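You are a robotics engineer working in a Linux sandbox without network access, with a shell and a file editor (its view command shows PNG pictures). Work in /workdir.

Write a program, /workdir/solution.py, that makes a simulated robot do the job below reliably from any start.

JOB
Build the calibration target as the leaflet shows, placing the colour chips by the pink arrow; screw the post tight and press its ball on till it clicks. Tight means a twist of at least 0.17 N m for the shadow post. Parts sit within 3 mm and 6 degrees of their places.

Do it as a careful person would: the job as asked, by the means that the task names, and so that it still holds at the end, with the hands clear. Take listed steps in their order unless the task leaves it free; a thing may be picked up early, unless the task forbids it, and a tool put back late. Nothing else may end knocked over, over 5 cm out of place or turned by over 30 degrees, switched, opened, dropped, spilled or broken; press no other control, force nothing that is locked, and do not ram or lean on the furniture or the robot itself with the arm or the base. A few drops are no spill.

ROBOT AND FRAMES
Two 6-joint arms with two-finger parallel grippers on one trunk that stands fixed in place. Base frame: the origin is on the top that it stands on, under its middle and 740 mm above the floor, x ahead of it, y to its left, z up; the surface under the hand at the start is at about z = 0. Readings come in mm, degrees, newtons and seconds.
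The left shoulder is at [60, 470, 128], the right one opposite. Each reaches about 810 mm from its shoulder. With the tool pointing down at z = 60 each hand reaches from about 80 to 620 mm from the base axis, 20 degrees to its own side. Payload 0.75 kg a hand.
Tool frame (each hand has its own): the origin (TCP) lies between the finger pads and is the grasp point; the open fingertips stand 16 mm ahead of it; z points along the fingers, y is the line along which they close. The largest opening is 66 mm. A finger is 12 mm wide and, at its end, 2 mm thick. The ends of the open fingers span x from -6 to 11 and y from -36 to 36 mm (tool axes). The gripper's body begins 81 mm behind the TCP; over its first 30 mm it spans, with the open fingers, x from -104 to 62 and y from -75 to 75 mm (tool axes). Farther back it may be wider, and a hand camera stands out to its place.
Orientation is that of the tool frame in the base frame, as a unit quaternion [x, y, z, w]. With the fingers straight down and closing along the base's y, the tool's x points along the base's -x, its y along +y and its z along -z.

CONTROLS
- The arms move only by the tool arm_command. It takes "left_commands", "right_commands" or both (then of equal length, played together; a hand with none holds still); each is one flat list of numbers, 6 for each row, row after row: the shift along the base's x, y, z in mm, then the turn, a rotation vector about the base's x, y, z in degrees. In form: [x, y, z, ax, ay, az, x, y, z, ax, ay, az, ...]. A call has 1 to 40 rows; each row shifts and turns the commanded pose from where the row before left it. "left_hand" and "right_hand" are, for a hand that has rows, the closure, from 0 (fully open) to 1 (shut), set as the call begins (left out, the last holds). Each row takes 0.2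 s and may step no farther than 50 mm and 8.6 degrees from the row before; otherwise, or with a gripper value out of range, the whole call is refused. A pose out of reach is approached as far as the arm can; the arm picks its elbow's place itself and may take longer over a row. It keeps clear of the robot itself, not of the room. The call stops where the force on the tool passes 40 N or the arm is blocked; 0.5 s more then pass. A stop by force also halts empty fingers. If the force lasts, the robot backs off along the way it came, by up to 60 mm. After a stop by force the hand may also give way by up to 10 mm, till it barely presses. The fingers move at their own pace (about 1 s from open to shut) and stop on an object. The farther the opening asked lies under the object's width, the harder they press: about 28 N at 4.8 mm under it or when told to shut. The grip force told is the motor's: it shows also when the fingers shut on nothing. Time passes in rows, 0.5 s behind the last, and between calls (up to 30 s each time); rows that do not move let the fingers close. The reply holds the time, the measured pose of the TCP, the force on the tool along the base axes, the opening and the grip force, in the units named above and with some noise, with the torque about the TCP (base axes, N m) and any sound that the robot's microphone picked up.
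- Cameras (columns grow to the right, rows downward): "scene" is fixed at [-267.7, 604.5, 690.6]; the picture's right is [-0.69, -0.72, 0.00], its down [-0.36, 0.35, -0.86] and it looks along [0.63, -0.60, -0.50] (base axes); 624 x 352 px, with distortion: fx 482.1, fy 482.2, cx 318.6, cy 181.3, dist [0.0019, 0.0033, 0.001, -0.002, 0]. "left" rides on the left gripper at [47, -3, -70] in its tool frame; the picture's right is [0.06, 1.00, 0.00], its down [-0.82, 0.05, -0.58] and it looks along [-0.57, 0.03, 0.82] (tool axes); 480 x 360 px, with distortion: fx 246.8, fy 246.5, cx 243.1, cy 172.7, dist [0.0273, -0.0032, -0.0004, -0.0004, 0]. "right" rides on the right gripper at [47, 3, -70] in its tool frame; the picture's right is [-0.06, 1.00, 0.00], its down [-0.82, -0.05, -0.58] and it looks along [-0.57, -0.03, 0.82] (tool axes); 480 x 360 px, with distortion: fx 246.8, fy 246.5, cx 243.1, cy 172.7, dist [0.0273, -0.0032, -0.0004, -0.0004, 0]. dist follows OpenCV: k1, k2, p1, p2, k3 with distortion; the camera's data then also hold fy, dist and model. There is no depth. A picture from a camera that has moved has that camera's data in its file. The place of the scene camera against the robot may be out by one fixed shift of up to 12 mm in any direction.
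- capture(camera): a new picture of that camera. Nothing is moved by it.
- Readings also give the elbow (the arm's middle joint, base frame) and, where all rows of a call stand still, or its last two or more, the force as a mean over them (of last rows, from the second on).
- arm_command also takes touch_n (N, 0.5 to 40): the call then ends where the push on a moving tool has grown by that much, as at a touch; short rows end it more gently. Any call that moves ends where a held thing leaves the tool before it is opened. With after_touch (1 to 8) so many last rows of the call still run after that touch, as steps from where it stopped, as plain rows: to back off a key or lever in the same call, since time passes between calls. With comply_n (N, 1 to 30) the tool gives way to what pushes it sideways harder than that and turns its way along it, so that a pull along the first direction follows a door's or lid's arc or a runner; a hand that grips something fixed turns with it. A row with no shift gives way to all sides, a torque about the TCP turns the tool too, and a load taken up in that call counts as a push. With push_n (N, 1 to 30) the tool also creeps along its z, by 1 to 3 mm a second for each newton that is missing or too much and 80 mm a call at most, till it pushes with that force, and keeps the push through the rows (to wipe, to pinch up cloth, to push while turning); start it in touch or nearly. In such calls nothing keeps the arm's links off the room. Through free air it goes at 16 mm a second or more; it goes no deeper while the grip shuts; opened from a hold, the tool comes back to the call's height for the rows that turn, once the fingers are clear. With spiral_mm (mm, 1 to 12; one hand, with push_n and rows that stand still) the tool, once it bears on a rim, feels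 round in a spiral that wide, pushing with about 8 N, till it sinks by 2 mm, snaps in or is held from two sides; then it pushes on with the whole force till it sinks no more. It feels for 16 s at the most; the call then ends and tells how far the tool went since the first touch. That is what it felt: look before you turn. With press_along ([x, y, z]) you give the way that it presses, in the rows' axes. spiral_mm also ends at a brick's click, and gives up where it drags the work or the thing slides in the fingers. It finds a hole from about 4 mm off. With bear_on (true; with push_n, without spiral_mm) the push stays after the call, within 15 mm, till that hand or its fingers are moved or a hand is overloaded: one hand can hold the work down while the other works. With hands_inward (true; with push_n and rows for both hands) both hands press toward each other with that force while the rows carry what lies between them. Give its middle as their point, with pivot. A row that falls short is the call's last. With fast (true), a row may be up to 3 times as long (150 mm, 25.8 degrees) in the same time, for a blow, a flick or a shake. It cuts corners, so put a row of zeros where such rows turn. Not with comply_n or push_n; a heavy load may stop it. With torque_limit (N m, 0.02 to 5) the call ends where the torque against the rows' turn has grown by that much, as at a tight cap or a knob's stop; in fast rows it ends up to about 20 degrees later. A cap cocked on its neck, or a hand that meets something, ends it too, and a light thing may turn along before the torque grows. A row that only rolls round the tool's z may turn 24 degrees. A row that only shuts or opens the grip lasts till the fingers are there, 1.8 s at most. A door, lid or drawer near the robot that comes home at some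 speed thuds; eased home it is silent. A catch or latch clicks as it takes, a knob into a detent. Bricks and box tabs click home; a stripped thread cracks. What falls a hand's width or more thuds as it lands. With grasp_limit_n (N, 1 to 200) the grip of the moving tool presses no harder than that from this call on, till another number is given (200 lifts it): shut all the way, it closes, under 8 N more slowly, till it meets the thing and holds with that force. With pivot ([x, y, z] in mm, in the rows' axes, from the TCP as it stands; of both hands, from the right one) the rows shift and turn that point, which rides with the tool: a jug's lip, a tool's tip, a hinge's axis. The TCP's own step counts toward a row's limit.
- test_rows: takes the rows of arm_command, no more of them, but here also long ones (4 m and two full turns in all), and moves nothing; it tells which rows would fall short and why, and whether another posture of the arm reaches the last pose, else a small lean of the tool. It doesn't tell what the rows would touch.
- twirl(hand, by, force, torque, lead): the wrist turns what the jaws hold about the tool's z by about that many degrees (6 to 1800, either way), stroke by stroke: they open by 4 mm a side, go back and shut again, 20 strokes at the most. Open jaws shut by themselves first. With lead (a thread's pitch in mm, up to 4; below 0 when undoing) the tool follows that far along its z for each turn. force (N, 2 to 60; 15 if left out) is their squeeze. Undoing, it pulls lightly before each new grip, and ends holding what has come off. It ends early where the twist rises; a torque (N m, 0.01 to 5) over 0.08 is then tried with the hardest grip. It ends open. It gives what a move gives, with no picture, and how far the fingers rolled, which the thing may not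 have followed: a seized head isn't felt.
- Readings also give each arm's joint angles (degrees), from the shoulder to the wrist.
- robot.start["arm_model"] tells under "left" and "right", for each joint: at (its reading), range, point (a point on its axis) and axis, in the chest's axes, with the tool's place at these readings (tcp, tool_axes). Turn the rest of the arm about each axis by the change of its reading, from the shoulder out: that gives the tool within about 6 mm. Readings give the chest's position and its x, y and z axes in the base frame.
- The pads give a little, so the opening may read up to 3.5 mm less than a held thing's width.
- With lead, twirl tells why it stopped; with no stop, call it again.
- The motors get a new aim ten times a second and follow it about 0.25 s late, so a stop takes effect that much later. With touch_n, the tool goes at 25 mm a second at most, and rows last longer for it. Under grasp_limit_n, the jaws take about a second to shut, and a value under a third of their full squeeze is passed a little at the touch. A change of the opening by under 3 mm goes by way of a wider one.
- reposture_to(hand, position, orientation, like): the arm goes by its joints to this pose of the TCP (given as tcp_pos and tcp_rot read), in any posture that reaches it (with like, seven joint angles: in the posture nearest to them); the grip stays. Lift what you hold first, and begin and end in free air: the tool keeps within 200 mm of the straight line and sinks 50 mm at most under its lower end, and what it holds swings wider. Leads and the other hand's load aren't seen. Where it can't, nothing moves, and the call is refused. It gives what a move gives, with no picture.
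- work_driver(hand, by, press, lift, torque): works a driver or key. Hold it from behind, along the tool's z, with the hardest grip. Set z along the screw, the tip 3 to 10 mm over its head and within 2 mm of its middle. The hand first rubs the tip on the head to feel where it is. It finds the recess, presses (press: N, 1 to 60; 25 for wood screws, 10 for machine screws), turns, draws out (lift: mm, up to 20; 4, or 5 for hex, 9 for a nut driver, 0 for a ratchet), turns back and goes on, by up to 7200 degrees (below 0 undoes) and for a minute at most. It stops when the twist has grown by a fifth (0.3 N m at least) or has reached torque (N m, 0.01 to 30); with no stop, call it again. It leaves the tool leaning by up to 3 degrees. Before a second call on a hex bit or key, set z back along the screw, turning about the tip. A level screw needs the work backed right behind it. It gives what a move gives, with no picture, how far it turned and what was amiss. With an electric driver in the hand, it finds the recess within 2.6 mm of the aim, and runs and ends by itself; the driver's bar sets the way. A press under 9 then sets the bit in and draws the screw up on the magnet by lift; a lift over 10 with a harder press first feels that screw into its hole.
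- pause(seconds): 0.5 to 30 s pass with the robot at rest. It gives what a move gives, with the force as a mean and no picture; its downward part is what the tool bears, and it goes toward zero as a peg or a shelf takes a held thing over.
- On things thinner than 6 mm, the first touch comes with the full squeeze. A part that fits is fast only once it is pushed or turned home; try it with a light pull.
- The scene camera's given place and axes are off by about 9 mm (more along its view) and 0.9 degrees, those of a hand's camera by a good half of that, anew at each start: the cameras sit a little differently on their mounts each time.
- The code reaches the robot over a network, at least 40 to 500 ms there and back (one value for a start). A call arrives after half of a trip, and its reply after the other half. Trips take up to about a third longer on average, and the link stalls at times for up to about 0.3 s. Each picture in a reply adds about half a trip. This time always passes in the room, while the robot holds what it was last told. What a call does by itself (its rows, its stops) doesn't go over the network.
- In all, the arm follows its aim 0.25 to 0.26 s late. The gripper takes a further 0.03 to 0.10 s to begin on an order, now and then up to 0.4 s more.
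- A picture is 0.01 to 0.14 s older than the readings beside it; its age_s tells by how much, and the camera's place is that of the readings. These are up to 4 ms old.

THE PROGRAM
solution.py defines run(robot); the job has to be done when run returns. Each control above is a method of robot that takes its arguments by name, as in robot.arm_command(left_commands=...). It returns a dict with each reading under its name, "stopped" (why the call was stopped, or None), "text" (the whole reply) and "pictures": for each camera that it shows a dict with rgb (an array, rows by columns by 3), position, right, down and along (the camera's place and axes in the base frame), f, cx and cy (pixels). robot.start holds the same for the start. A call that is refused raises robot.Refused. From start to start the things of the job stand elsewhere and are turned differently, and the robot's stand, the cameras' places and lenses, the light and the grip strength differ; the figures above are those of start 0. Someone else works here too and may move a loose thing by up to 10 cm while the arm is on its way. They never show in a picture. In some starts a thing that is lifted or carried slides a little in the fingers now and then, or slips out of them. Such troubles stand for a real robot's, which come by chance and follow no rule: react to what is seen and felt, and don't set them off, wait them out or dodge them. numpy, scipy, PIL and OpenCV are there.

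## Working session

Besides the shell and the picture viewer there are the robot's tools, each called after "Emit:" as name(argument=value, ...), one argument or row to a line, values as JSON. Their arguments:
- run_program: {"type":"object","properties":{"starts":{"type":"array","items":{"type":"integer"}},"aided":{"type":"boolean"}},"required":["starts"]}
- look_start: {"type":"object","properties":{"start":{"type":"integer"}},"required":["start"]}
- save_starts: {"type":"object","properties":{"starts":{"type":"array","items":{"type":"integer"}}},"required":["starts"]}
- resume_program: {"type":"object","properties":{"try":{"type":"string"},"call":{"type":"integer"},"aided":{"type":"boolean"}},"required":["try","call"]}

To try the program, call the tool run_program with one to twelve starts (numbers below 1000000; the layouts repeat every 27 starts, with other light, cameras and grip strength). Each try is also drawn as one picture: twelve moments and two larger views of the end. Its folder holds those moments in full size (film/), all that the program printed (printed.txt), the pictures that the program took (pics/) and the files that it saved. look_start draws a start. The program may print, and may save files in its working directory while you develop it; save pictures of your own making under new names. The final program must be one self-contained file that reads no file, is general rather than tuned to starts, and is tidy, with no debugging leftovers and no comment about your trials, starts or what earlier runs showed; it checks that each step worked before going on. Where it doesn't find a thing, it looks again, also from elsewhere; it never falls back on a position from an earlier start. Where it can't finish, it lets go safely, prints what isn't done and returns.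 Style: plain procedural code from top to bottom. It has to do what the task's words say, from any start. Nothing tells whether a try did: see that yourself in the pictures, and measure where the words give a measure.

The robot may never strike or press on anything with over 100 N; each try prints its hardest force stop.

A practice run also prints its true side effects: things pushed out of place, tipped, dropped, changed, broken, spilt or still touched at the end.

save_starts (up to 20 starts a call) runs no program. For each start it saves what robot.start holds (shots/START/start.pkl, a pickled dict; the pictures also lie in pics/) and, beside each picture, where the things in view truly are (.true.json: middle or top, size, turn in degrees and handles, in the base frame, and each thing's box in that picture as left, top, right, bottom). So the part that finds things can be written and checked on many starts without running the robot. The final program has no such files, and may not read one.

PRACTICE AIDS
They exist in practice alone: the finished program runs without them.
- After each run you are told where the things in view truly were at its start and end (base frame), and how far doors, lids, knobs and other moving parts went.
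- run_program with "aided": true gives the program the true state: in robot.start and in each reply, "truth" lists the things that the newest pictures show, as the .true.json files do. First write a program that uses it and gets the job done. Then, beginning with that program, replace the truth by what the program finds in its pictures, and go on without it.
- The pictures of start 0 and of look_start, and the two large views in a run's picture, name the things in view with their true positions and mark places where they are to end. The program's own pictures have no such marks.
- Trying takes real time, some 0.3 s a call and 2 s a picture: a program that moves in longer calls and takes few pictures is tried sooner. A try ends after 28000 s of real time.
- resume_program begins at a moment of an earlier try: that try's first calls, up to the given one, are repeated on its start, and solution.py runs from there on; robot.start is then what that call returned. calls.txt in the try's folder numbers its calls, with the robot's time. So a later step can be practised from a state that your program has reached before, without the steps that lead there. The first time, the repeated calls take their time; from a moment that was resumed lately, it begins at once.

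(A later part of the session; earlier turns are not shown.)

View /workdir/dev/a.png

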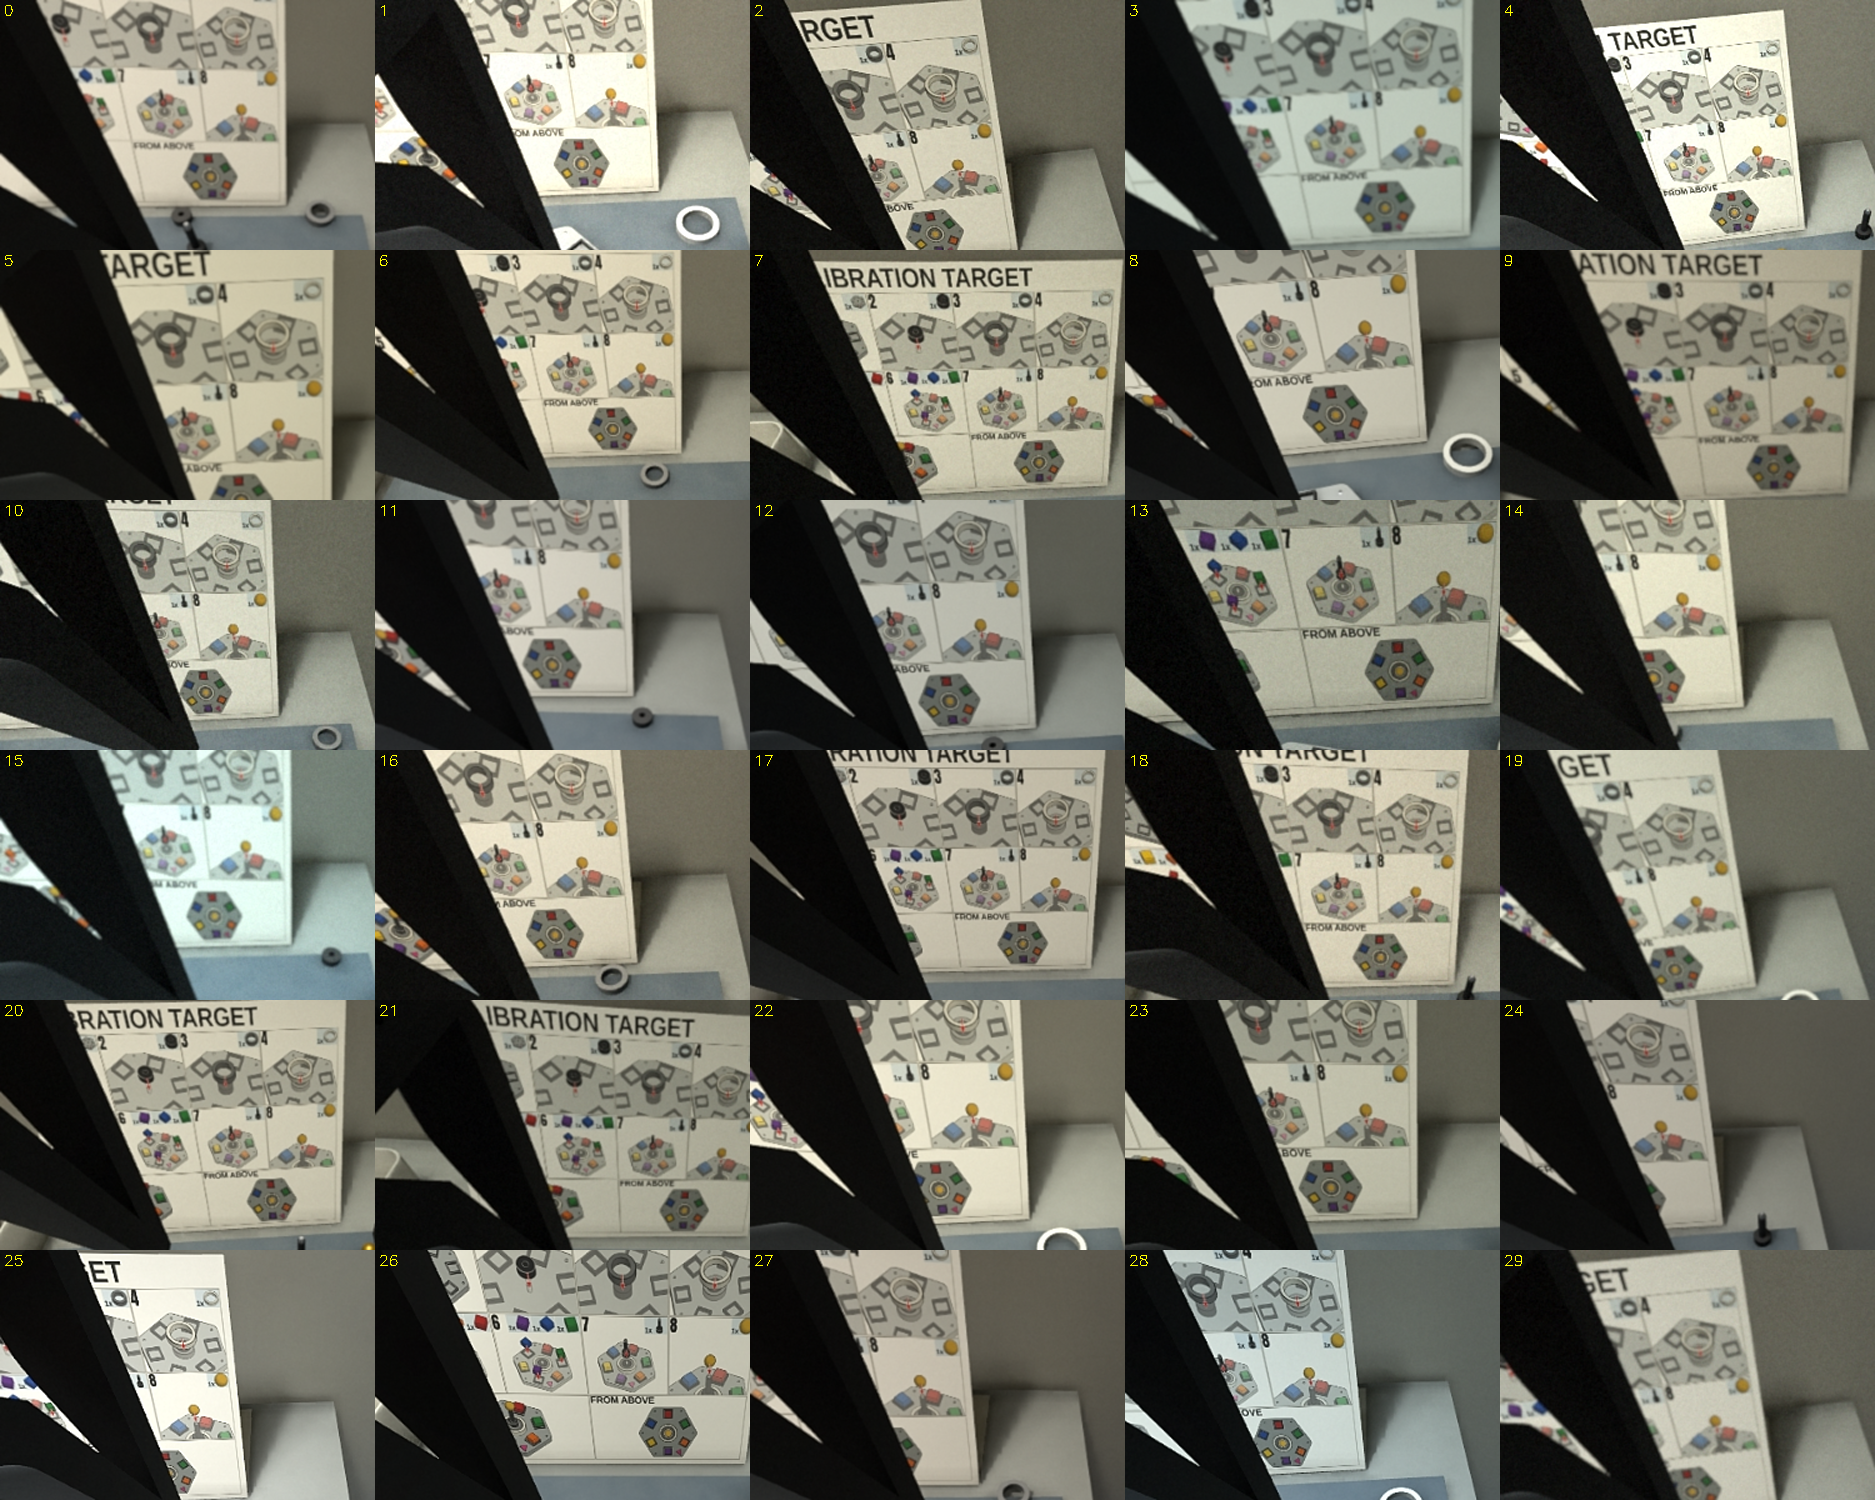

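```bash
cd /workdir; cat > solution.py <<'E'
import numpy as np, pickle, time
from scipy.spatial.transform import Rotation as Rot
DOWN=np.array([[-1,0,0],[0,1,0],[0,0,-1.]])
def run(robot):
    r=robot.start
    print([m for m in dir(robot) if not m.startswith('__')])
    cmd={'p':np.array(r['right_tcp_pos'],float),'R':Rot.from_quat(r['right_tcp_rot']).as_matrix()}
    log=[]
    def go(p,R,**kw):
        dp=np.array(p,float)-cmd['p']; dr=Rot.from_matrix(R@cmd['R'].T).as_rotvec(degrees=True)
        n=int(max(1,np.ceil(np.linalg.norm(dp)/40),np.ceil(np.linalg.norm(dr)/8)))
        rows=list(np.r_[dp/n,dr/n])*n+[0]*12
        t=time.time()
        r=robot.arm_command(right_commands=[float(x) for x in rows],**kw)
        cmd['p']=np.array(p,float); cmd['R']=R
        print('go',p,time.time()-t,list(r['pictures'].keys()),r['text'])
        return r
    def cap(c='right'):
        t=time.time()
        r=robot.capture(camera=c); print('cap',time.time()-t,r.keys(), r['text']); log.append(r); return r
    def ori(yaw=0,pitch=0):
        return Rot.from_euler('z',yaw,degrees=True).as_matrix()@Rot.from_euler('y',-pitch,degrees=True).as_matrix()@DOWN
    go([400,-188,260],ori(0,20)); cap()
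    for y in (-100,-280):
        go([500,y,260],ori(0,20)); cap()
    for y in (-280,-100):
        go([480,y,160],ori(0,20)); cap()
    go([330,-223,200],ori(0,0)); cap()
    go([297,-223,90],ori(0,0)); cap()
    go([297,-223,130],ori(0,0))
    go([420,-279,130],ori(0,0))
    go([420,-279,100],ori(0,0)); cap()
    go([420,-279,150],ori(0,0))
    go([411,-497,150],ori(0,0))
    go([411,-497,60],ori(0,0)); cap()
    go([331,-518,70],ori(0,0)); cap()
    go([331,-518,150],ori(0,0))
    go([331,-30,150],ori(0,0))
    go([311,-35,60],ori(0,0)); cap()
    pickle.dump(log,open('log.pkl','wb'))
E
```

```text
(no output)
```

Emit:
run_program(
  starts=[0],
  aided=true,
)

```text
start 0: the program ran to its end; ended at 39 s after 28 calls; force stops 0; side effects: none; picture: runs/004_start0/film.png
truly, at the start (base frame, mm): target plate middle [297.0, -223.0, 30.0], turned 165.0 degrees; black target ring middle [504.0, -250.0, 17.0], turned -76.0 degrees; grey target ring middle [508.0, -447.0, 17.0], turned 27.0 degrees; white target ring middle [331.0, -518.0, 15.0], turned -75.0 degrees; red colour chip middle [497.0, 12.0, 19.0], turned 124.0 degrees; orange colour chip middle [360.0, 12.0, 19.0], turned -104.0 degrees; yellow colour chip middle [288.0, 87.0, 9.0], turned -3.0 degrees; green colour chip middle [506.0, -52.0, 19.0], turned -122.0 degrees; blue colour chip middle [311.0, -35.0, 19.0], turned 51.0 degrees; purple colour chip middle [230.0, -29.0, 19.0], turned -130.0 degrees; shadow post middle [449.0, -279.0, 42.0], turned -164.0 degrees; post ball middle [411.0, -497.0, 20.0], turned -66.0 degrees; blue t-shirt middle [508.0, 408.0, 39.0], its own corners (two of the hem, then the upper outer ends) [[569.0, 434.0, 5.0], [518.0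, 386.0, 5.0], [401.0, 419.0, 5.0], [484.0, 448.0, 5.0]], the middle of its top edge [492.0, 429.0, 82.0], 17% lying open; laundry basket middle [490.0, 288.0, 38.0], turned -180.0 degrees; target kit board middle [360.0, -232.0, 8.0], turned -90.0 degrees; orange t-shirt middle [480.0, 189.0, 39.0], its own corners (two of the hem, then the upper outer ends) [[475.0, 108.0, 6.0], [457.0, 184.0, 5.0], [578.0, 206.0, 5.0], [407.0, 128.0, 7.0]], the middle of its top edge [533.0, 281.0, 6.0], 17% lying open
truly, at the end (base frame, mm): target plate middle [297.0, -223.0, 30.0], turned 165.0 degrees; grey target ring middle [508.0, -447.0, 17.0], turned 27.0 degrees; white target ring middle [331.0, -518.0, 15.0], turned -75.0 degrees; red colour chip middle [497.0, 12.0, 19.0], turned 124.0 degrees; orange colour chip middle [360.0, 12.0, 19.0], turned -104.0 degrees; yellow colour chip middle [288.0, 87.0, 9.0], turned -3.0 degrees; green colour chip middle [506.0, -52.0, 19.0], turned -122.0 degrees; blue colour chip middle [311.0, -35.0, 19.0], turned 51.0 degrees; purple colour chip middle [230.0, -29.0, 19.0], turned -130.0 degrees; shadow post middle [449.0, -279.0, 42.0], turned -164.0 degrees; post ball middle [411.0, -497.0, 20.0], turned -66.0 degrees; target kit board middle [360.0, -232.0, 8.0], turned -90.0 degrees; blue t-shirt middle [508.0, 408.0, 39.0], its own corners (two of the hem, then the upper outer ends) [[569.0, 434.0, 5.0], [518.0, 386.0, 5.0], [401.0, 419.0, 5.0], [484.0, 448.0, 5.0]], the middle of its top edge [492.0, 429.0, 82.0], 17% lying open; orange t-shirt middle [480.0, 189.0, 39.0], its own corners (two of the hem, then the upper outer ends) [[475.0, 108.0, 6.0], [457.0, 184.0, 5.0], [578.0, 206.0, 5.0], [407.0, 128.0, 7.0]], the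 middle of its top edge [533.0, 281.0, 6.0], 17% lying open; laundry basket middle [490.0, 288.0, 38.0], turned -180.0 degrees; leaflet middle [630.0, -188.0, 133.0], turned -90.0 degrees
an force: [-0.08, -0.2, -0.34]
left_ft_torque: [-0.03, -0.04, 0.01]
left_finger_gap: 65.9
left_grip_force: 0.0
left_joint angles: [0.3, -2.2, 0.0, 79.5, -0.1, 104.1, 0.3]
left_elbow: [108.2, 469.8, 430.2]
right_tcp_pos: [321.0, -521.4, 143.7]
right_tcp_rot: [-0.001, 1.0, 0.005, -0.01]
right_force: [-0.4, 0.5, -2.1]
right_mean force: [0.03, 1.29, -2.02]
right_ft_torque: [-0.04, -0.06, -0.01]
right_finger_gap: 65.9
right_grip_force: 0.1
right_joint angles: [-11.4, -14.2, 0.0, 121.7, 0.3, 73.9, -11.6]
right_elbow: [44.0, -466.8, 433.0]
right joints allow a turn about the tool's z of: [180.0, -160.0]
chest position: [0.1, 0.1, 127.9]
chest axes: [[1.0, 0.0, 0.0], [0.0, 1.0, 0.0], [0.0, 0.0, 1.0]]
go [331, -30, 150] 3.0367929935455322 [] t: 36.7
left_tcp_pos: [396.2, 468.3, 296.2]
left_tcp_rot: [0.0, 1.0, 0.001, -0.011]
left_force: [-0.2, -1.2, 0.7]
left_mean force: [0.2, 0.01, -0.47]
left_ft_torque: [-0.03, 0.0, 0.01]
left_finger_gap: 65.9
left_grip_force: 0.0
left_joint angles: [0.3, -2.2, 0.0, 79.4, -0.1, 104.1, 0.3]
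left_elbow: [108.2, 469.8, 430.2]
right_tcp_pos: [323.0, -39.8, 142.8]
right_tcp_rot: [-0.001, 1.0, -0.008, -0.002]
right_force: [-4.1, -7.2, -1.9]
right_mean force: [-3.27, -5.84, -1.58]
right_ft_torque: [0.03, 0.01, 0.03]
right_finger_gap: 65.9
right_grip_force: 0.1
right_joint angles: [58.7, 31.4, 0.0, 60.5, -0.3, 88.9, 58.5]
right_elbow: [168.1, -292.8, 353.0]
right joints allow a turn about the tool's z of: [110.0, -230.0]
chest position: [0.1, 0.1, 127.9]
chest axes: [[1.0, 0.0, 0.0], [0.0, 1.0, 0.0], [0.0, 0.0, 1.0]]
go [311, -35, 60] 2.402125358581543 [] t: 38.6
left_tcp_pos: [396.2, 468.2, 296.2]
left_tcp_rot: [0.0, 1.0, 0.001, -0.011]
left_force: [0.3, 0.1, 0.4]
left_mean force: [-0.25, 0.25, 0.39]
left_ft_torque: [-0.03, 0.0, -0.01]
left_finger_gap: 65.9
left_grip_force: 0.1
left_joint angles: [0.3, -2.2, 0.0, 79.4, -0.1, 104.1, 0.3]
left_elbow: [108.2, 469.8, 430.2]
right_tcp_pos: [305.7, -43.8, 58.7]
right_tcp_rot: [0.001, 1.0, -0.003, 0.002]
right_force: [0.8, 0.3, 2.4]
right_mean force: [1.09, 0.57, 1.46]
right_ft_torque: [-0.03, 0.06, 0.04]
right_finger_gap: 65.9
right_grip_force: 0.1
right_joint angles: [60.2, 31.5, 0.0, 76.8, -0.3, 71.8, 60.3]
right_elbow: [162.9, -290.1, 352.9]
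right joints allow a turn about the tool's z of: [110.0, -230.0]
chest position: [0.1, 0.1, 127.9]
chest axes: [[1.0, 0.0, 0.0], [0.0, 1.0, 0.0], [0.0, 0.0, 1.0]]
cap 1.0872375965118408 dict_keys(['stopped', 'text', 'taken', 'truth', 'pictures']) taken
```

```bash
cd /workdir; ls -R runs/004_start0 | head -80; cat runs/004_start0/calls.txt | cut -c1-200; grep -E "^go|^cap|right_tcp|^\[" runs/004_start0/printed.txt | cut -c1-250
```

```text
runs/004_start0:
calls.txt
film
film.png
log.pkl
pics
printed.txt
solution.py

runs/004_start0/film:
00_0s.png
01_7s.png
02_7s.png
03_13s.png
04_19s.png
05_19s.png
06_24s.png
07_24s.png
08_31s.png
09_37s.png
10_37s.png
11_39s.png

runs/004_start0/pics:
000_left.json
000_left.png
000_right.json
000_right.png
000_scene.json
000_scene.png
002_right.json
002_right.png
004_right.json
004_right.png
007_right.json
007_right.png
009_right.json
009_right.png
011_right.json
011_right.png
014_right.json
014_right.png
016_right.json
016_right.png
021_right.json
021_right.png
026_right.json
026_right.png
029_right.json
029_right.png
034_right.json
034_right.png
1 2.5 s arm_command
2 2.8 s capture
3 4.6 s arm_command
4 4.9 s capture
5 7.4 s arm_command
6 7.7 s capture
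7 9.6 s arm_command
8 9.9 s capture
9 12.3 s arm_command
10 12.6 s capture
11 14.9 s arm_command
12 15.3 s capture
13 17.2 s arm_command
14 17.5 s capture
15 19.1 s arm_command
16 21.0 s arm_command
17 22.4 s arm_command
18 22.7 s capture
19 24.5 s arm_command
20 26.9 s arm_command
21 28.7 s arm_command
22 29.0 s capture
23 30.9 s arm_command
24 31.2 s capture
25 33.0 s arm_command
26 36.7 s arm_command
27 38.6 s arm_command
28 38.9 s capture
['Refused', '_answer', '_n', 'start']
go [400, -188, 260] 2.8028955459594727 [] t: 2.5
right_tcp_pos: [399.6, -191.8, 253.5]
right_tcp_rot: [0.0, 0.986, -0.005, 0.169]
cap 1.3464503288269043 dict_keys(['stopped', 'text', 'taken', 'truth', 'pictures']) taken
go [500, -100, 260] 2.142026424407959 [] t: 4.6
right_tcp_pos: [491.3, -103.6, 252.0]
right_tcp_rot: [-0.001, 0.985, -0.002, 0.17]
cap 1.2847294807434082 dict_keys(['stopped', 'text', 'taken', 'truth', 'pictures']) taken
go [500, -280, 260] 2.7076706886291504 [] t: 7.4
right_tcp_pos: [494.8, -283.8, 249.2]
right_tcp_rot: [-0.001, 0.986, -0.004, 0.167]
cap 1.891063928604126 dict_keys(['stopped', 'text', 'taken', 'truth', 'pictures']) taken
go [480, -280, 160] 2.0602524280548096 [] t: 9.6
right_tcp_pos: [473.6, -288.5, 150.9]
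right_tcp_rot: [0.0, 0.986, -0.003, 0.167]
cap 1.1705832481384277 dict_keys(['stopped', 'text', 'taken', 'truth', 'pictures']) taken
go [480, -100, 160] 2.6092424392700195 [] t: 12.3
right_tcp_pos: [471.8, -108.2, 152.0]
right_tcp_rot: [-0.004, 0.985, -0.005, 0.17]
cap 1.1327192783355713 dict_keys(['stopped', 'text', 'taken', 'truth', 'pictures']) taken
go [330, -223, 200] 2.8590431213378906 [] t: 14.9
right_tcp_pos: [324.1, -225.9, 194.8]
right_tcp_rot: [0.0, 1.0, -0.006, -0.003]
cap 1.2731564044952393 dict_keys(['stopped', 'text', 'taken', 'truth', 'pictures']) taken
go [297, -223, 90] 2.1810033321380615 [] t: 17.2
right_tcp_pos: [291.8, -230.8, 91.1]
right_tcp_rot: [0.001, 1.0, -0.001, 0.003]
cap 1.105846881866455 dict_keys(['stopped', 'text', 'taken', 'truth', 'pictures']) taken
go [297, -223, 130] 1.5494847297668457 [] t: 19.1
right_tcp_pos: [288.1, -234.2, 120.5]
right_tcp_rot: [0.001, 1.0, -0.011, -0.007]
go [420, -279, 130] 2.764324188232422 [] t: 21.0
right_tcp_pos: [409.2, -285.7, 125.9]
right_tcp_rot: [0.001, 1.0, -0.004, -0.004]
go [420, -279, 100] 1.3137438297271729 [] t: 22.4
right_tcp_pos: [412.1, -284.2, 100.2]
right_tcp_rot: [0.0, 1.0, 0.0, 0.002]
cap 0.9629180431365967 dict_keys(['stopped', 'text', 'taken', 'truth', 'pictures']) taken
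go [420, -279, 150] 1.6660423278808594 [] t: 24.5
right_tcp_pos: [409.0, -285.9, 137.5]
right_tcp_rot: [0.0, 1.0, -0.008, -0.013]
go [411, -497, 150] 2.8936455249786377 [] t: 26.9
right_tcp_pos: [405.0, -501.7, 144.5]
right_tcp_rot: [0.001, 1.0, 0.003, -0.007]
go [411, -497, 60] 1.897296667098999 [] t: 28.7
right_tcp_pos: [403.9, -501.6, 61.6]
right_tcp_rot: [0.001, 1.0, 0.002, 0.002]
cap 1.4616048336029053 dict_keys(['stopped', 'text', 'taken', 'truth', 'pictures']) taken
go [331, -518, 70] 2.113497734069824 [] t: 30.9
right_tcp_pos: [324.5, -521.3, 68.1]
right_tcp_rot: [-0.001, 1.0, 0.003, -0.003]
cap 1.4131090641021729 dict_keys(['stopped', 'text', 'taken', 'truth', 'pictures']) taken
go [331, -518, 150] 1.670884370803833 [] t: 33.0
right_tcp_pos: [321.0, -521.4, 143.7]
right_tcp_rot: [-0.001, 1.0, 0.005, -0.01]
go [331, -30, 150] 3.0367929935455322 [] t: 36.7
right_tcp_pos: [323.0, -39.8, 142.8]
right_tcp_rot: [-0.001, 1.0, -0.008, -0.002]
go [311, -35, 60] 2.402125358581543 [] t: 38.6
right_tcp_pos: [305.7, -43.8, 58.7]
right_tcp_rot: [0.001, 1.0, -0.003, 0.002]
cap 1.0872375965118408 dict_keys(['stopped', 'text', 'taken', 'truth', 'pictures']) taken
```

```bash
cd /workdir; cat > dev/u.py <<'E'
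import numpy as np,cv2,pickle,json,glob,os
from PIL import Image
def grid(ims,out,cols=2,s=1.0,labels=None):
    ims=[cv2.resize(np.ascontiguousarray(a),None,fx=s,fy=s,interpolation=cv2.INTER_CUBIC if s>1 else cv2.INTER_AREA) for a in ims]
    ims=[np.dstack([a]*3) if a.ndim==2 else a for a in ims]
    h=max(a.shape[0] for a in ims); w=max(a.shape[1] for a in ims)
    rows=(len(ims)+cols-1)//cols
    M=np.zeros((h*rows,w*cols,3),np.uint8)
    for i,a in enumerate(ims):
        a=a.copy()
        if labels is not None: cv2.putText(a,str(labels[i]),(3,14),0,0.45,(255,255,0))
        M[(i//cols)*h:(i//cols)*h+a.shape[0],(i%cols)*w:(i%cols)*w+a.shape[1]]=a
    Image.fromarray(M).save(out)
E
python3 - <<'E'
import sys; sys.path.insert(0,'dev')
from u import *
L=pickle.load(open('runs/004_start0/log.pkl','rb'))
im=[r['pictures']['right']['rgb'] for r in L]
grid([im[i][::-1,::-1] for i in (1,2,4,3)],'dev/a.png',2,2)
grid([im[i] for i in (5,6,7,8,9,10)],'dev/b.png',3,1.35)
print(L[5]['taken']); print(L[5]['truth']); print({k:v for k,v in L[5]['pictures']['right'].items() if k!='rgb'})
E
```

```text
[{'name': 'target plate', 'centre': [297.0, -223.0, 30.0], 'size': [180.0, 159.0, 40.0], 'yaw': 165.0, 'tilt': 0, 'foot_top_z': [10.0, 50.0]}, {'name': 'black target ring', 'centre': [504.0, -250.0, 17.0], 'size': [28.0, 28.0, 13.0], 'yaw': -76.0, 'tilt': 0, 'foot_top_z': [10.0, 23.0]}, {'name': 'grey target ring', 'centre': [508.0, -447.0, 17.0], 'size': [43.0, 43.0, 13.0], 'yaw': 27.0, 'tilt': 0, 'foot_top_z': [10.0, 23.0]}, {'name': 'white target ring', 'centre': [331.0, -518.0, 15.0], 'size': [58.0, 58.0, 13.0], 'yaw': -75.0, 'tilt': 18, 'foot_top_z': [-2.0, 32.0]}, {'name': 'red colour chip', 'centre': [497.0, 12.0, 19.0], 'size': [22.0, 22.0, 17.0], 'yaw': 124.0, 'tilt': 0, 'foot_top_z':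 [10.0, 27.0]}, {'name': 'orange colour chip', 'centre': [360.0, 12.0, 19.0], 'size': [22.0, 22.0, 17.0], 'yaw': -104.0, 'tilt': 0, 'foot_top_z': [10.0, 27.0]}, {'name': 'yellow colour chip', 'centre': [288.0, 87.0, 9.0], 'size': [22.0, 22.0, 17.0], 'yaw': -3.0, 'tilt': 0, 'foot_top_z': [0.0, 17.0]}, {'name': 'green colour chip', 'centre': [506.0, -52.0, 19.0], 'size': [22.0, 22.0, 17.0], 'yaw': -122.0, 'tilt': 0, 'foot_top_z': [10.0, 27.0]}, {'name': 'blue colour chip', 'centre': [311.0, -35.0, 19.0], 'size': [22.0, 22.0, 17.0], 'yaw': 51.0, 'tilt': 0, 'foot_top_z': [10.0, 27.0]}, {'name': 'purple colour chip', 'centre': [230.0, -29.0, 19.0], 'size': [22.0, 22.0, 17.0], 'yaw': -130.0, 'tilt': 0, 'foot_top_z': [10.0, 27.0]}, {'name': 'shadow post', 'centre': [449.0, -279.0, 42.0], 'size': [25.0, 25.0, 63.0], 'yaw': -164.0, 'tilt': 0, 'foot_top_z': [10.0, 73.0]}, {'name': 'post ball', 'centre': [411.0, -497.0, 20.0], 'size': [22.0, 22.0, 20.0], 'yaw': -66.0, 'tilt': 0, 'foot_top_z': [10.0, 30.0]}, {'name': 'target kit board', 'centre': [360.0, -232.0, 8.0], 'size': [560.0, 300.0, 16.0], 'yaw': -90.0, 'tilt': 0, 'foot_top_z': [0.0, 16.0]}, {'name': 'blue t-shirt', 'centre': [508.0, 408.0, 39.0], 'corners': [[385.0, 391.0, 9.0], [479.0, 294.0, 7.0], [594.0, 460.0, 66.0], [510.0, 503.0, 39.0]], 'top_z': 108.0, 'own_corners': [[569.0, 434.0, 5.0], [518.0, 386.0, 5.0], [401.0, 419.0, 5.0], [484.0, 448.0, 5.0]], 'lies_open': 0.17, 'neck': [492.0, 429.0, 82.0]}, {'name': 'leaflet', 'centre': [630.0, -188.0, 133.0], 'size': [420.0, 193.0, 265.0], 'yaw': -90.0, 'tilt': 0, 'foot_top_z': [0.0, 265.0]}, {'name': 'laundry basket', 'centre': [490.0, 288.0, 38.0], 'size': [290.0, 440.0, 75.0], 'yaw': -180.0, 'tilt': 0, 'foot_top_z': [0.0, 75.0]}]
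{'position': array([ 277.1, -222.3,  265.4]), 'right': array([ 0.0593,  0.9982, -0.014 ]), 'down': array([ 0.8194, -0.0406,  0.5719]), 'along': array([ 0.5702, -0.0454, -0.8202]), 'f': 246.8, 'cx': 243.1, 'cy': 172.7, 'fy': 246.5, 'dist': array([ 0.0273, -0.0032, -0.0004, -0.0004,  0.    ]), 'model': 'radial', 'age_s': 0.115}
```

View /workdir/dev/a.png

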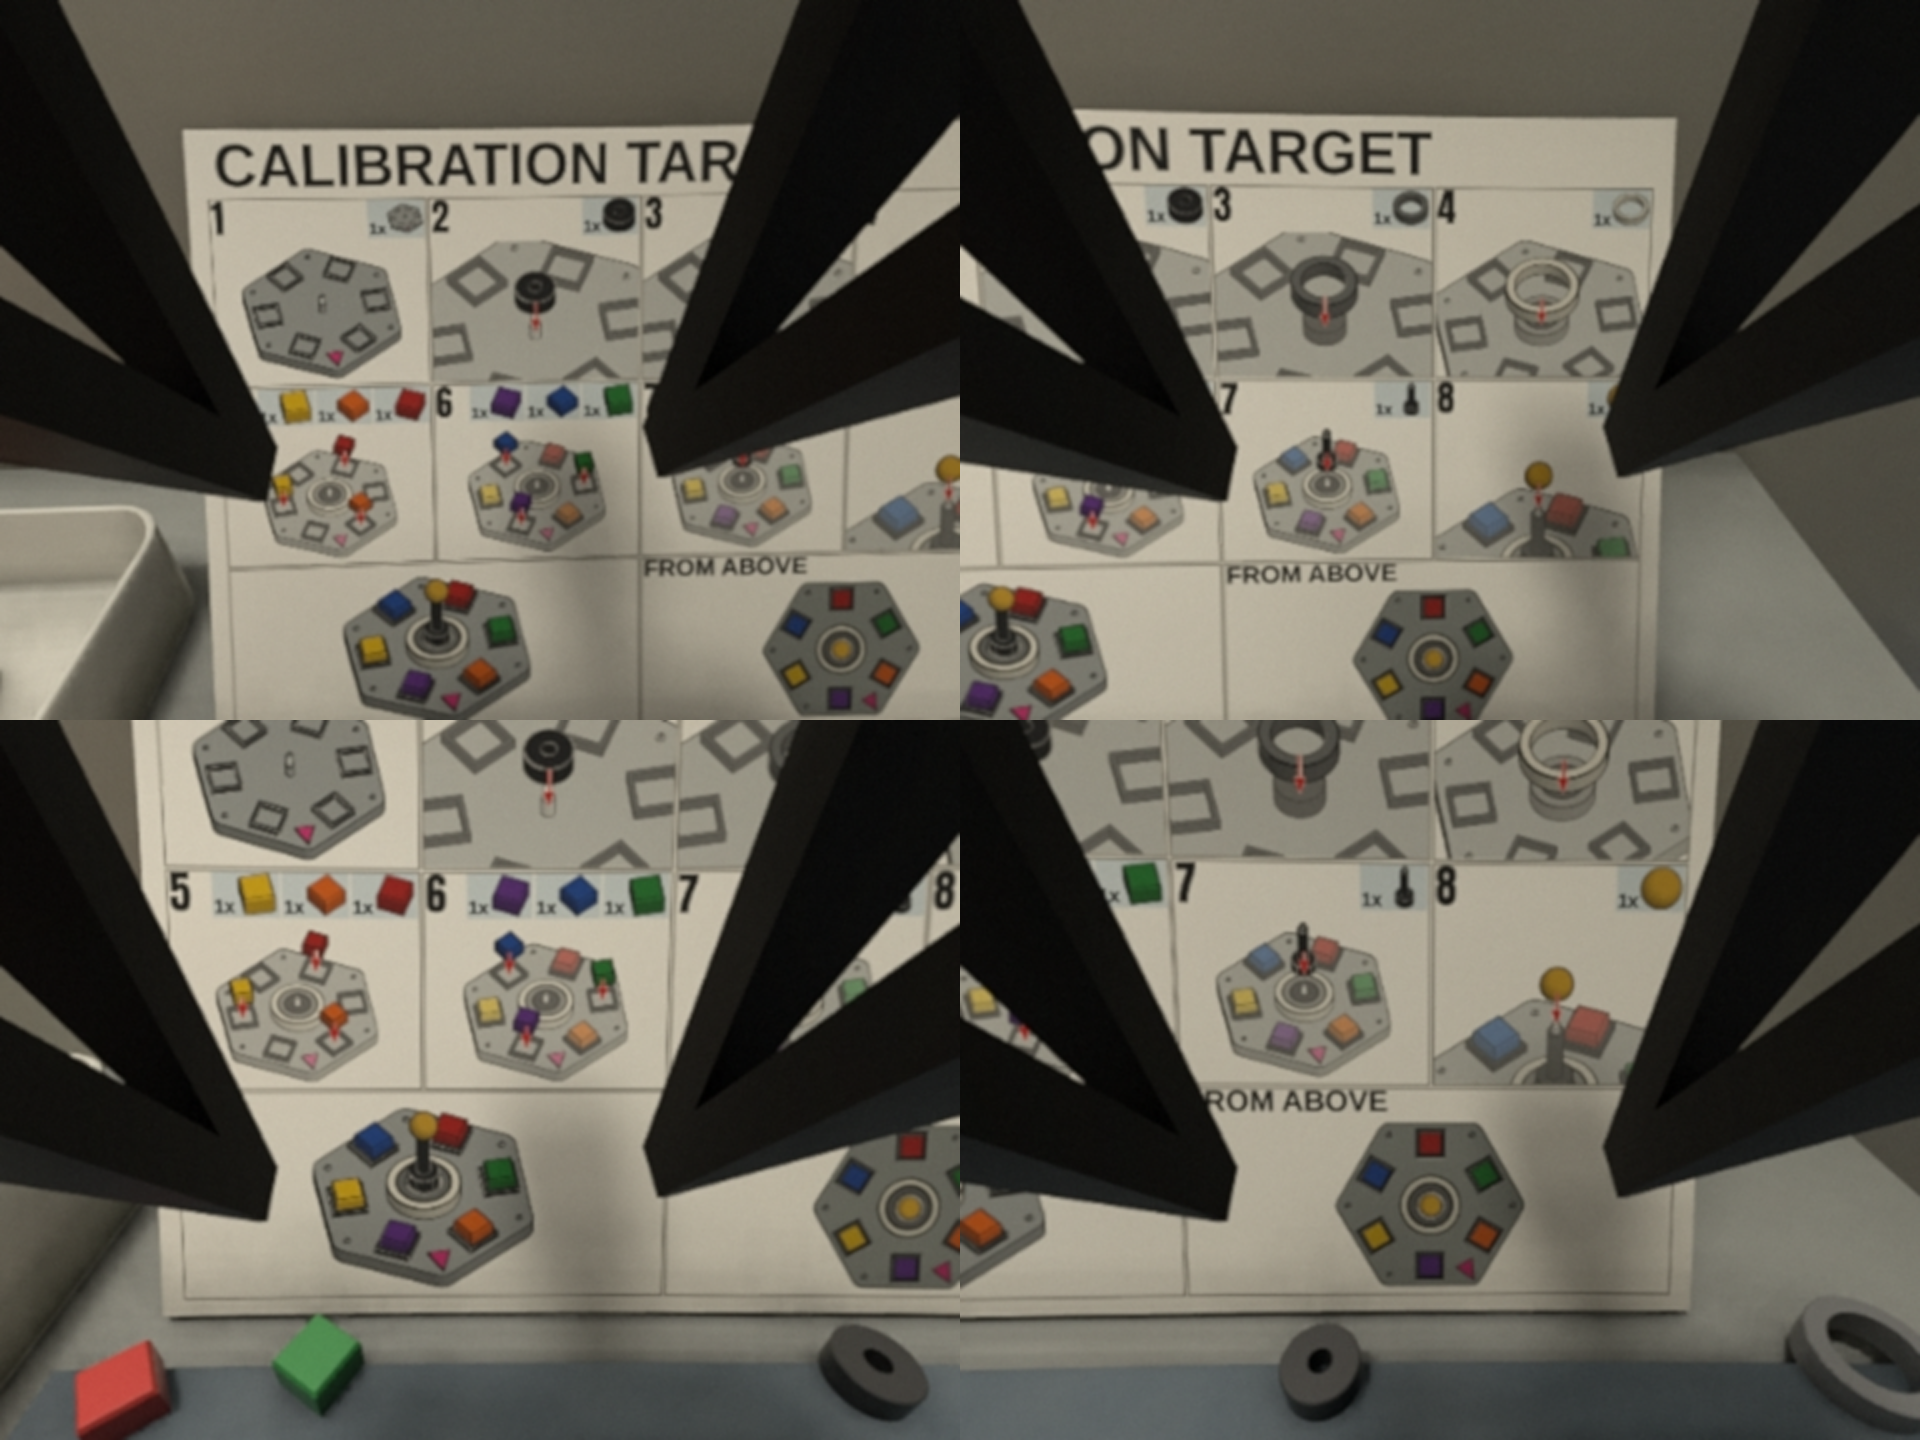

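View /workdir/dev/b.png

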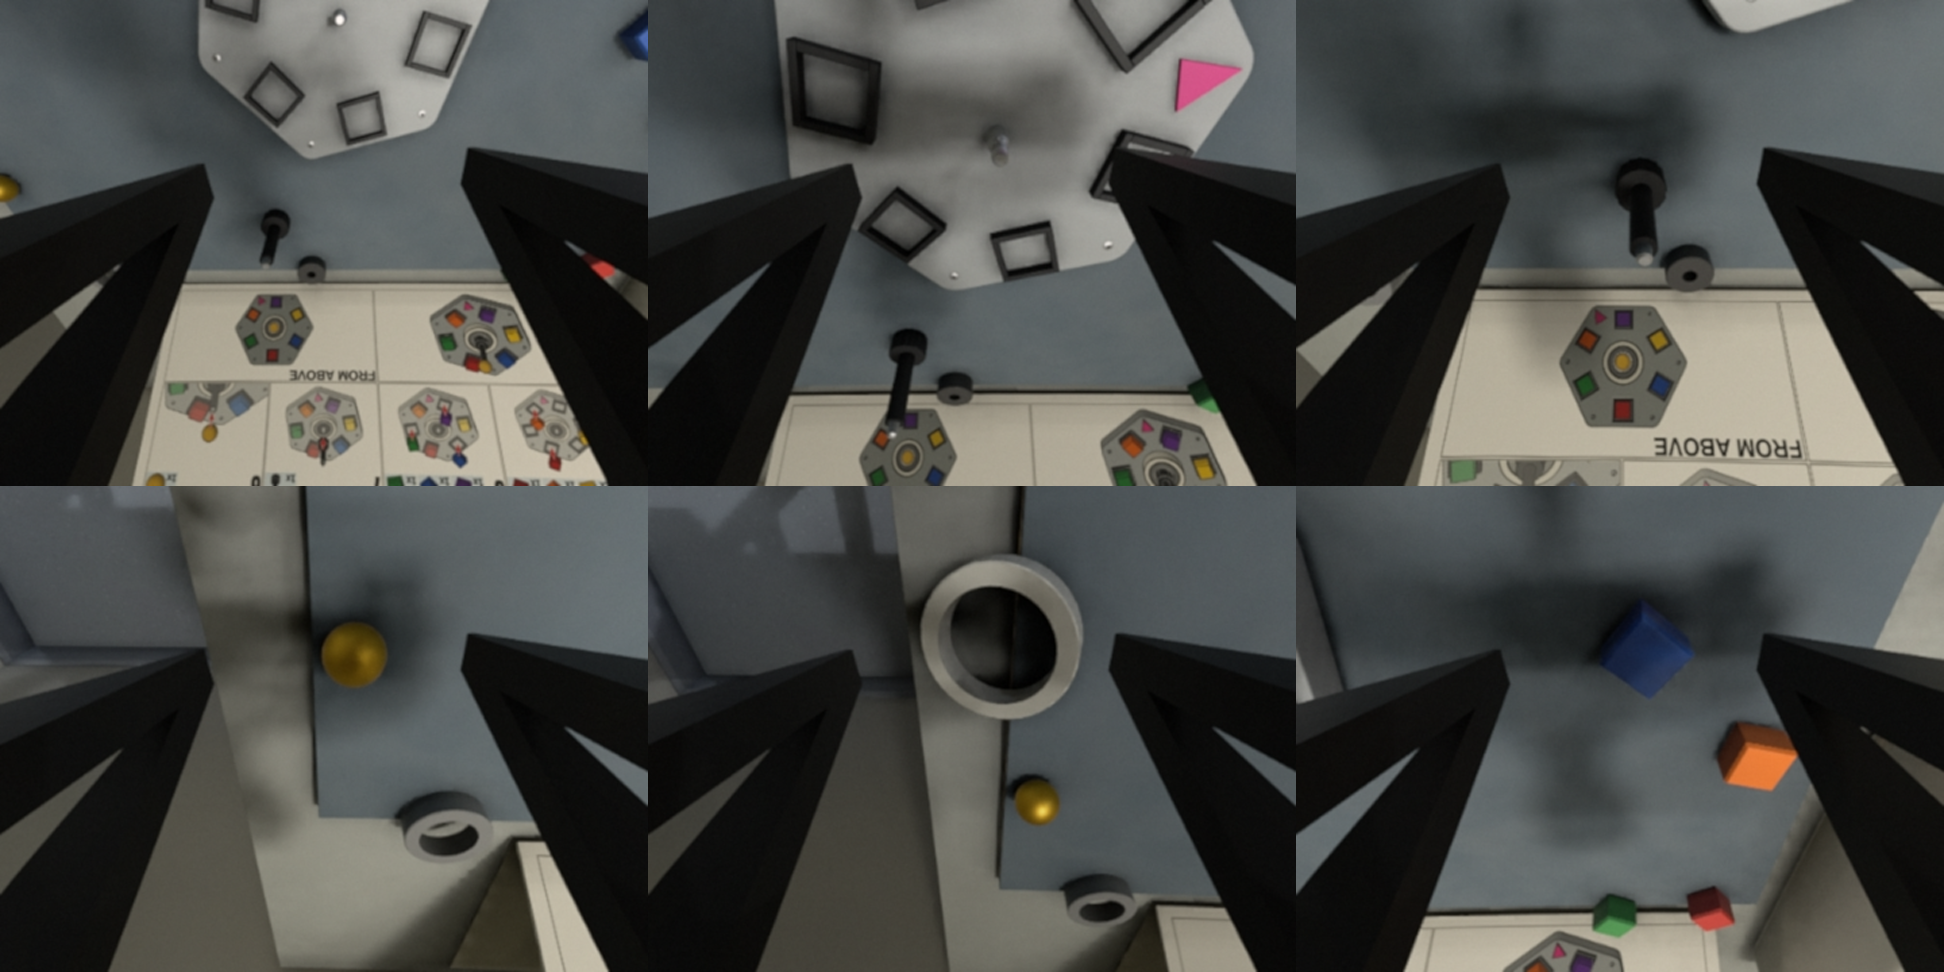

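```bash
cd /workdir; cat > solution.py <<'E'
import numpy as np, pickle, time
from scipy.spatial.transform import Rotation as Rot
DOWN=np.array([[-1,0,0],[0,1,0],[0,0,-1.]])
def run(robot):
    r=robot.start
    rng=np.random.default_rng(1)
    cmd={'p':np.array(r['right_tcp_pos'],float),'R':Rot.from_quat(r['right_tcp_rot']).as_matrix()}
    log=[dict(kind='start',r=r)]
    def go(p,R,**kw):
        dp=np.array(p,float)-cmd['p']; dr=Rot.from_matrix(R@cmd['R'].T).as_rotvec(degrees=True)
        n=int(max(1,np.ceil(np.linalg.norm(dp)/40),np.ceil(np.linalg.norm(dr)/8)))
        rows=list(np.r_[dp/n,dr/n])*n+[0]*12
        r=robot.arm_command(right_commands=[float(x) for x in rows],**kw)
        cmd['p']=np.array(p,float); cmd['R']=R
        log.append(dict(kind='go',p=cmd['p'],R=R,r=r,kw=kw))
        return r
    def cap(c='right'):
        r=robot.capture(camera=c); log.append(dict(kind='cap',r=r)); return r
    def ori(yaw=0,pitch=0,roll=0):
        return Rot.from_euler('z',yaw,degrees=True).as_matrix()@Rot.from_euler('y',-pitch,degrees=True).as_matrix()@Rot.from_euler('x',roll,degrees=True).as_matrix()@DOWN
    T={t['name']:t for t in r['truth']}
    P=np.array(T['target plate']['centre'],float); P[2]=22
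    along=np.array([-0.57,-0.03,0.82]); 
    def view(yaw,pitch,roll,d,tilt=14):
        R=ori(yaw,pitch,roll)
        a=np.radians(35-tilt)
        ray=R@np.array([-np.sin(a),0,np.cos(a)])
        cam=P-ray*d
        go(cam-R@np.array([47,3,-70.]),R); cap()
    go([P[0]-20,P[1],220],ori())
    for v in [(0,0,0,280),(0,-15,0,260),(0,15,0,260),(0,0,20,260),(0,0,-20,260),(45,0,0,230),(90,0,0,230),(135,0,0,230),(90,-15,0,200),(45,10,0,190),(0,0,0,180),(-45,0,0,200),(-90,0,0,230),(-90,15,0,230),(-45,-15,0,200),(0,0,0,160),(0,25,0,170)]:
        view(*v)
    go([P[0]-20,P[1],120],ori())
    for h in (0.15,0.35,0.55,0.67,0.85,1,0):
        robot_r=go(cmd['p'],cmd['R'],right_hand=h); go(cmd['p'],cmd['R']); cap()
    for ax in range(3):
        for s in [2]*5+[-2]*9+[4]*3:
            d=np.zeros(3); d[ax]=s
            go(cmd['p']+d,cmd['R'])
    cap()
    for ax in range(3):
        for s in [1.5]*2+[-1.5]*4+[3]:
            d=np.zeros(3); d[ax]=s
            go(cmd['p'],Rot.from_rotvec(d,degrees=True).as_matrix()@cmd['R'])
        cap()
    pickle.dump(log,open('log.pkl','wb'))
E
```

```text
(no output)
```

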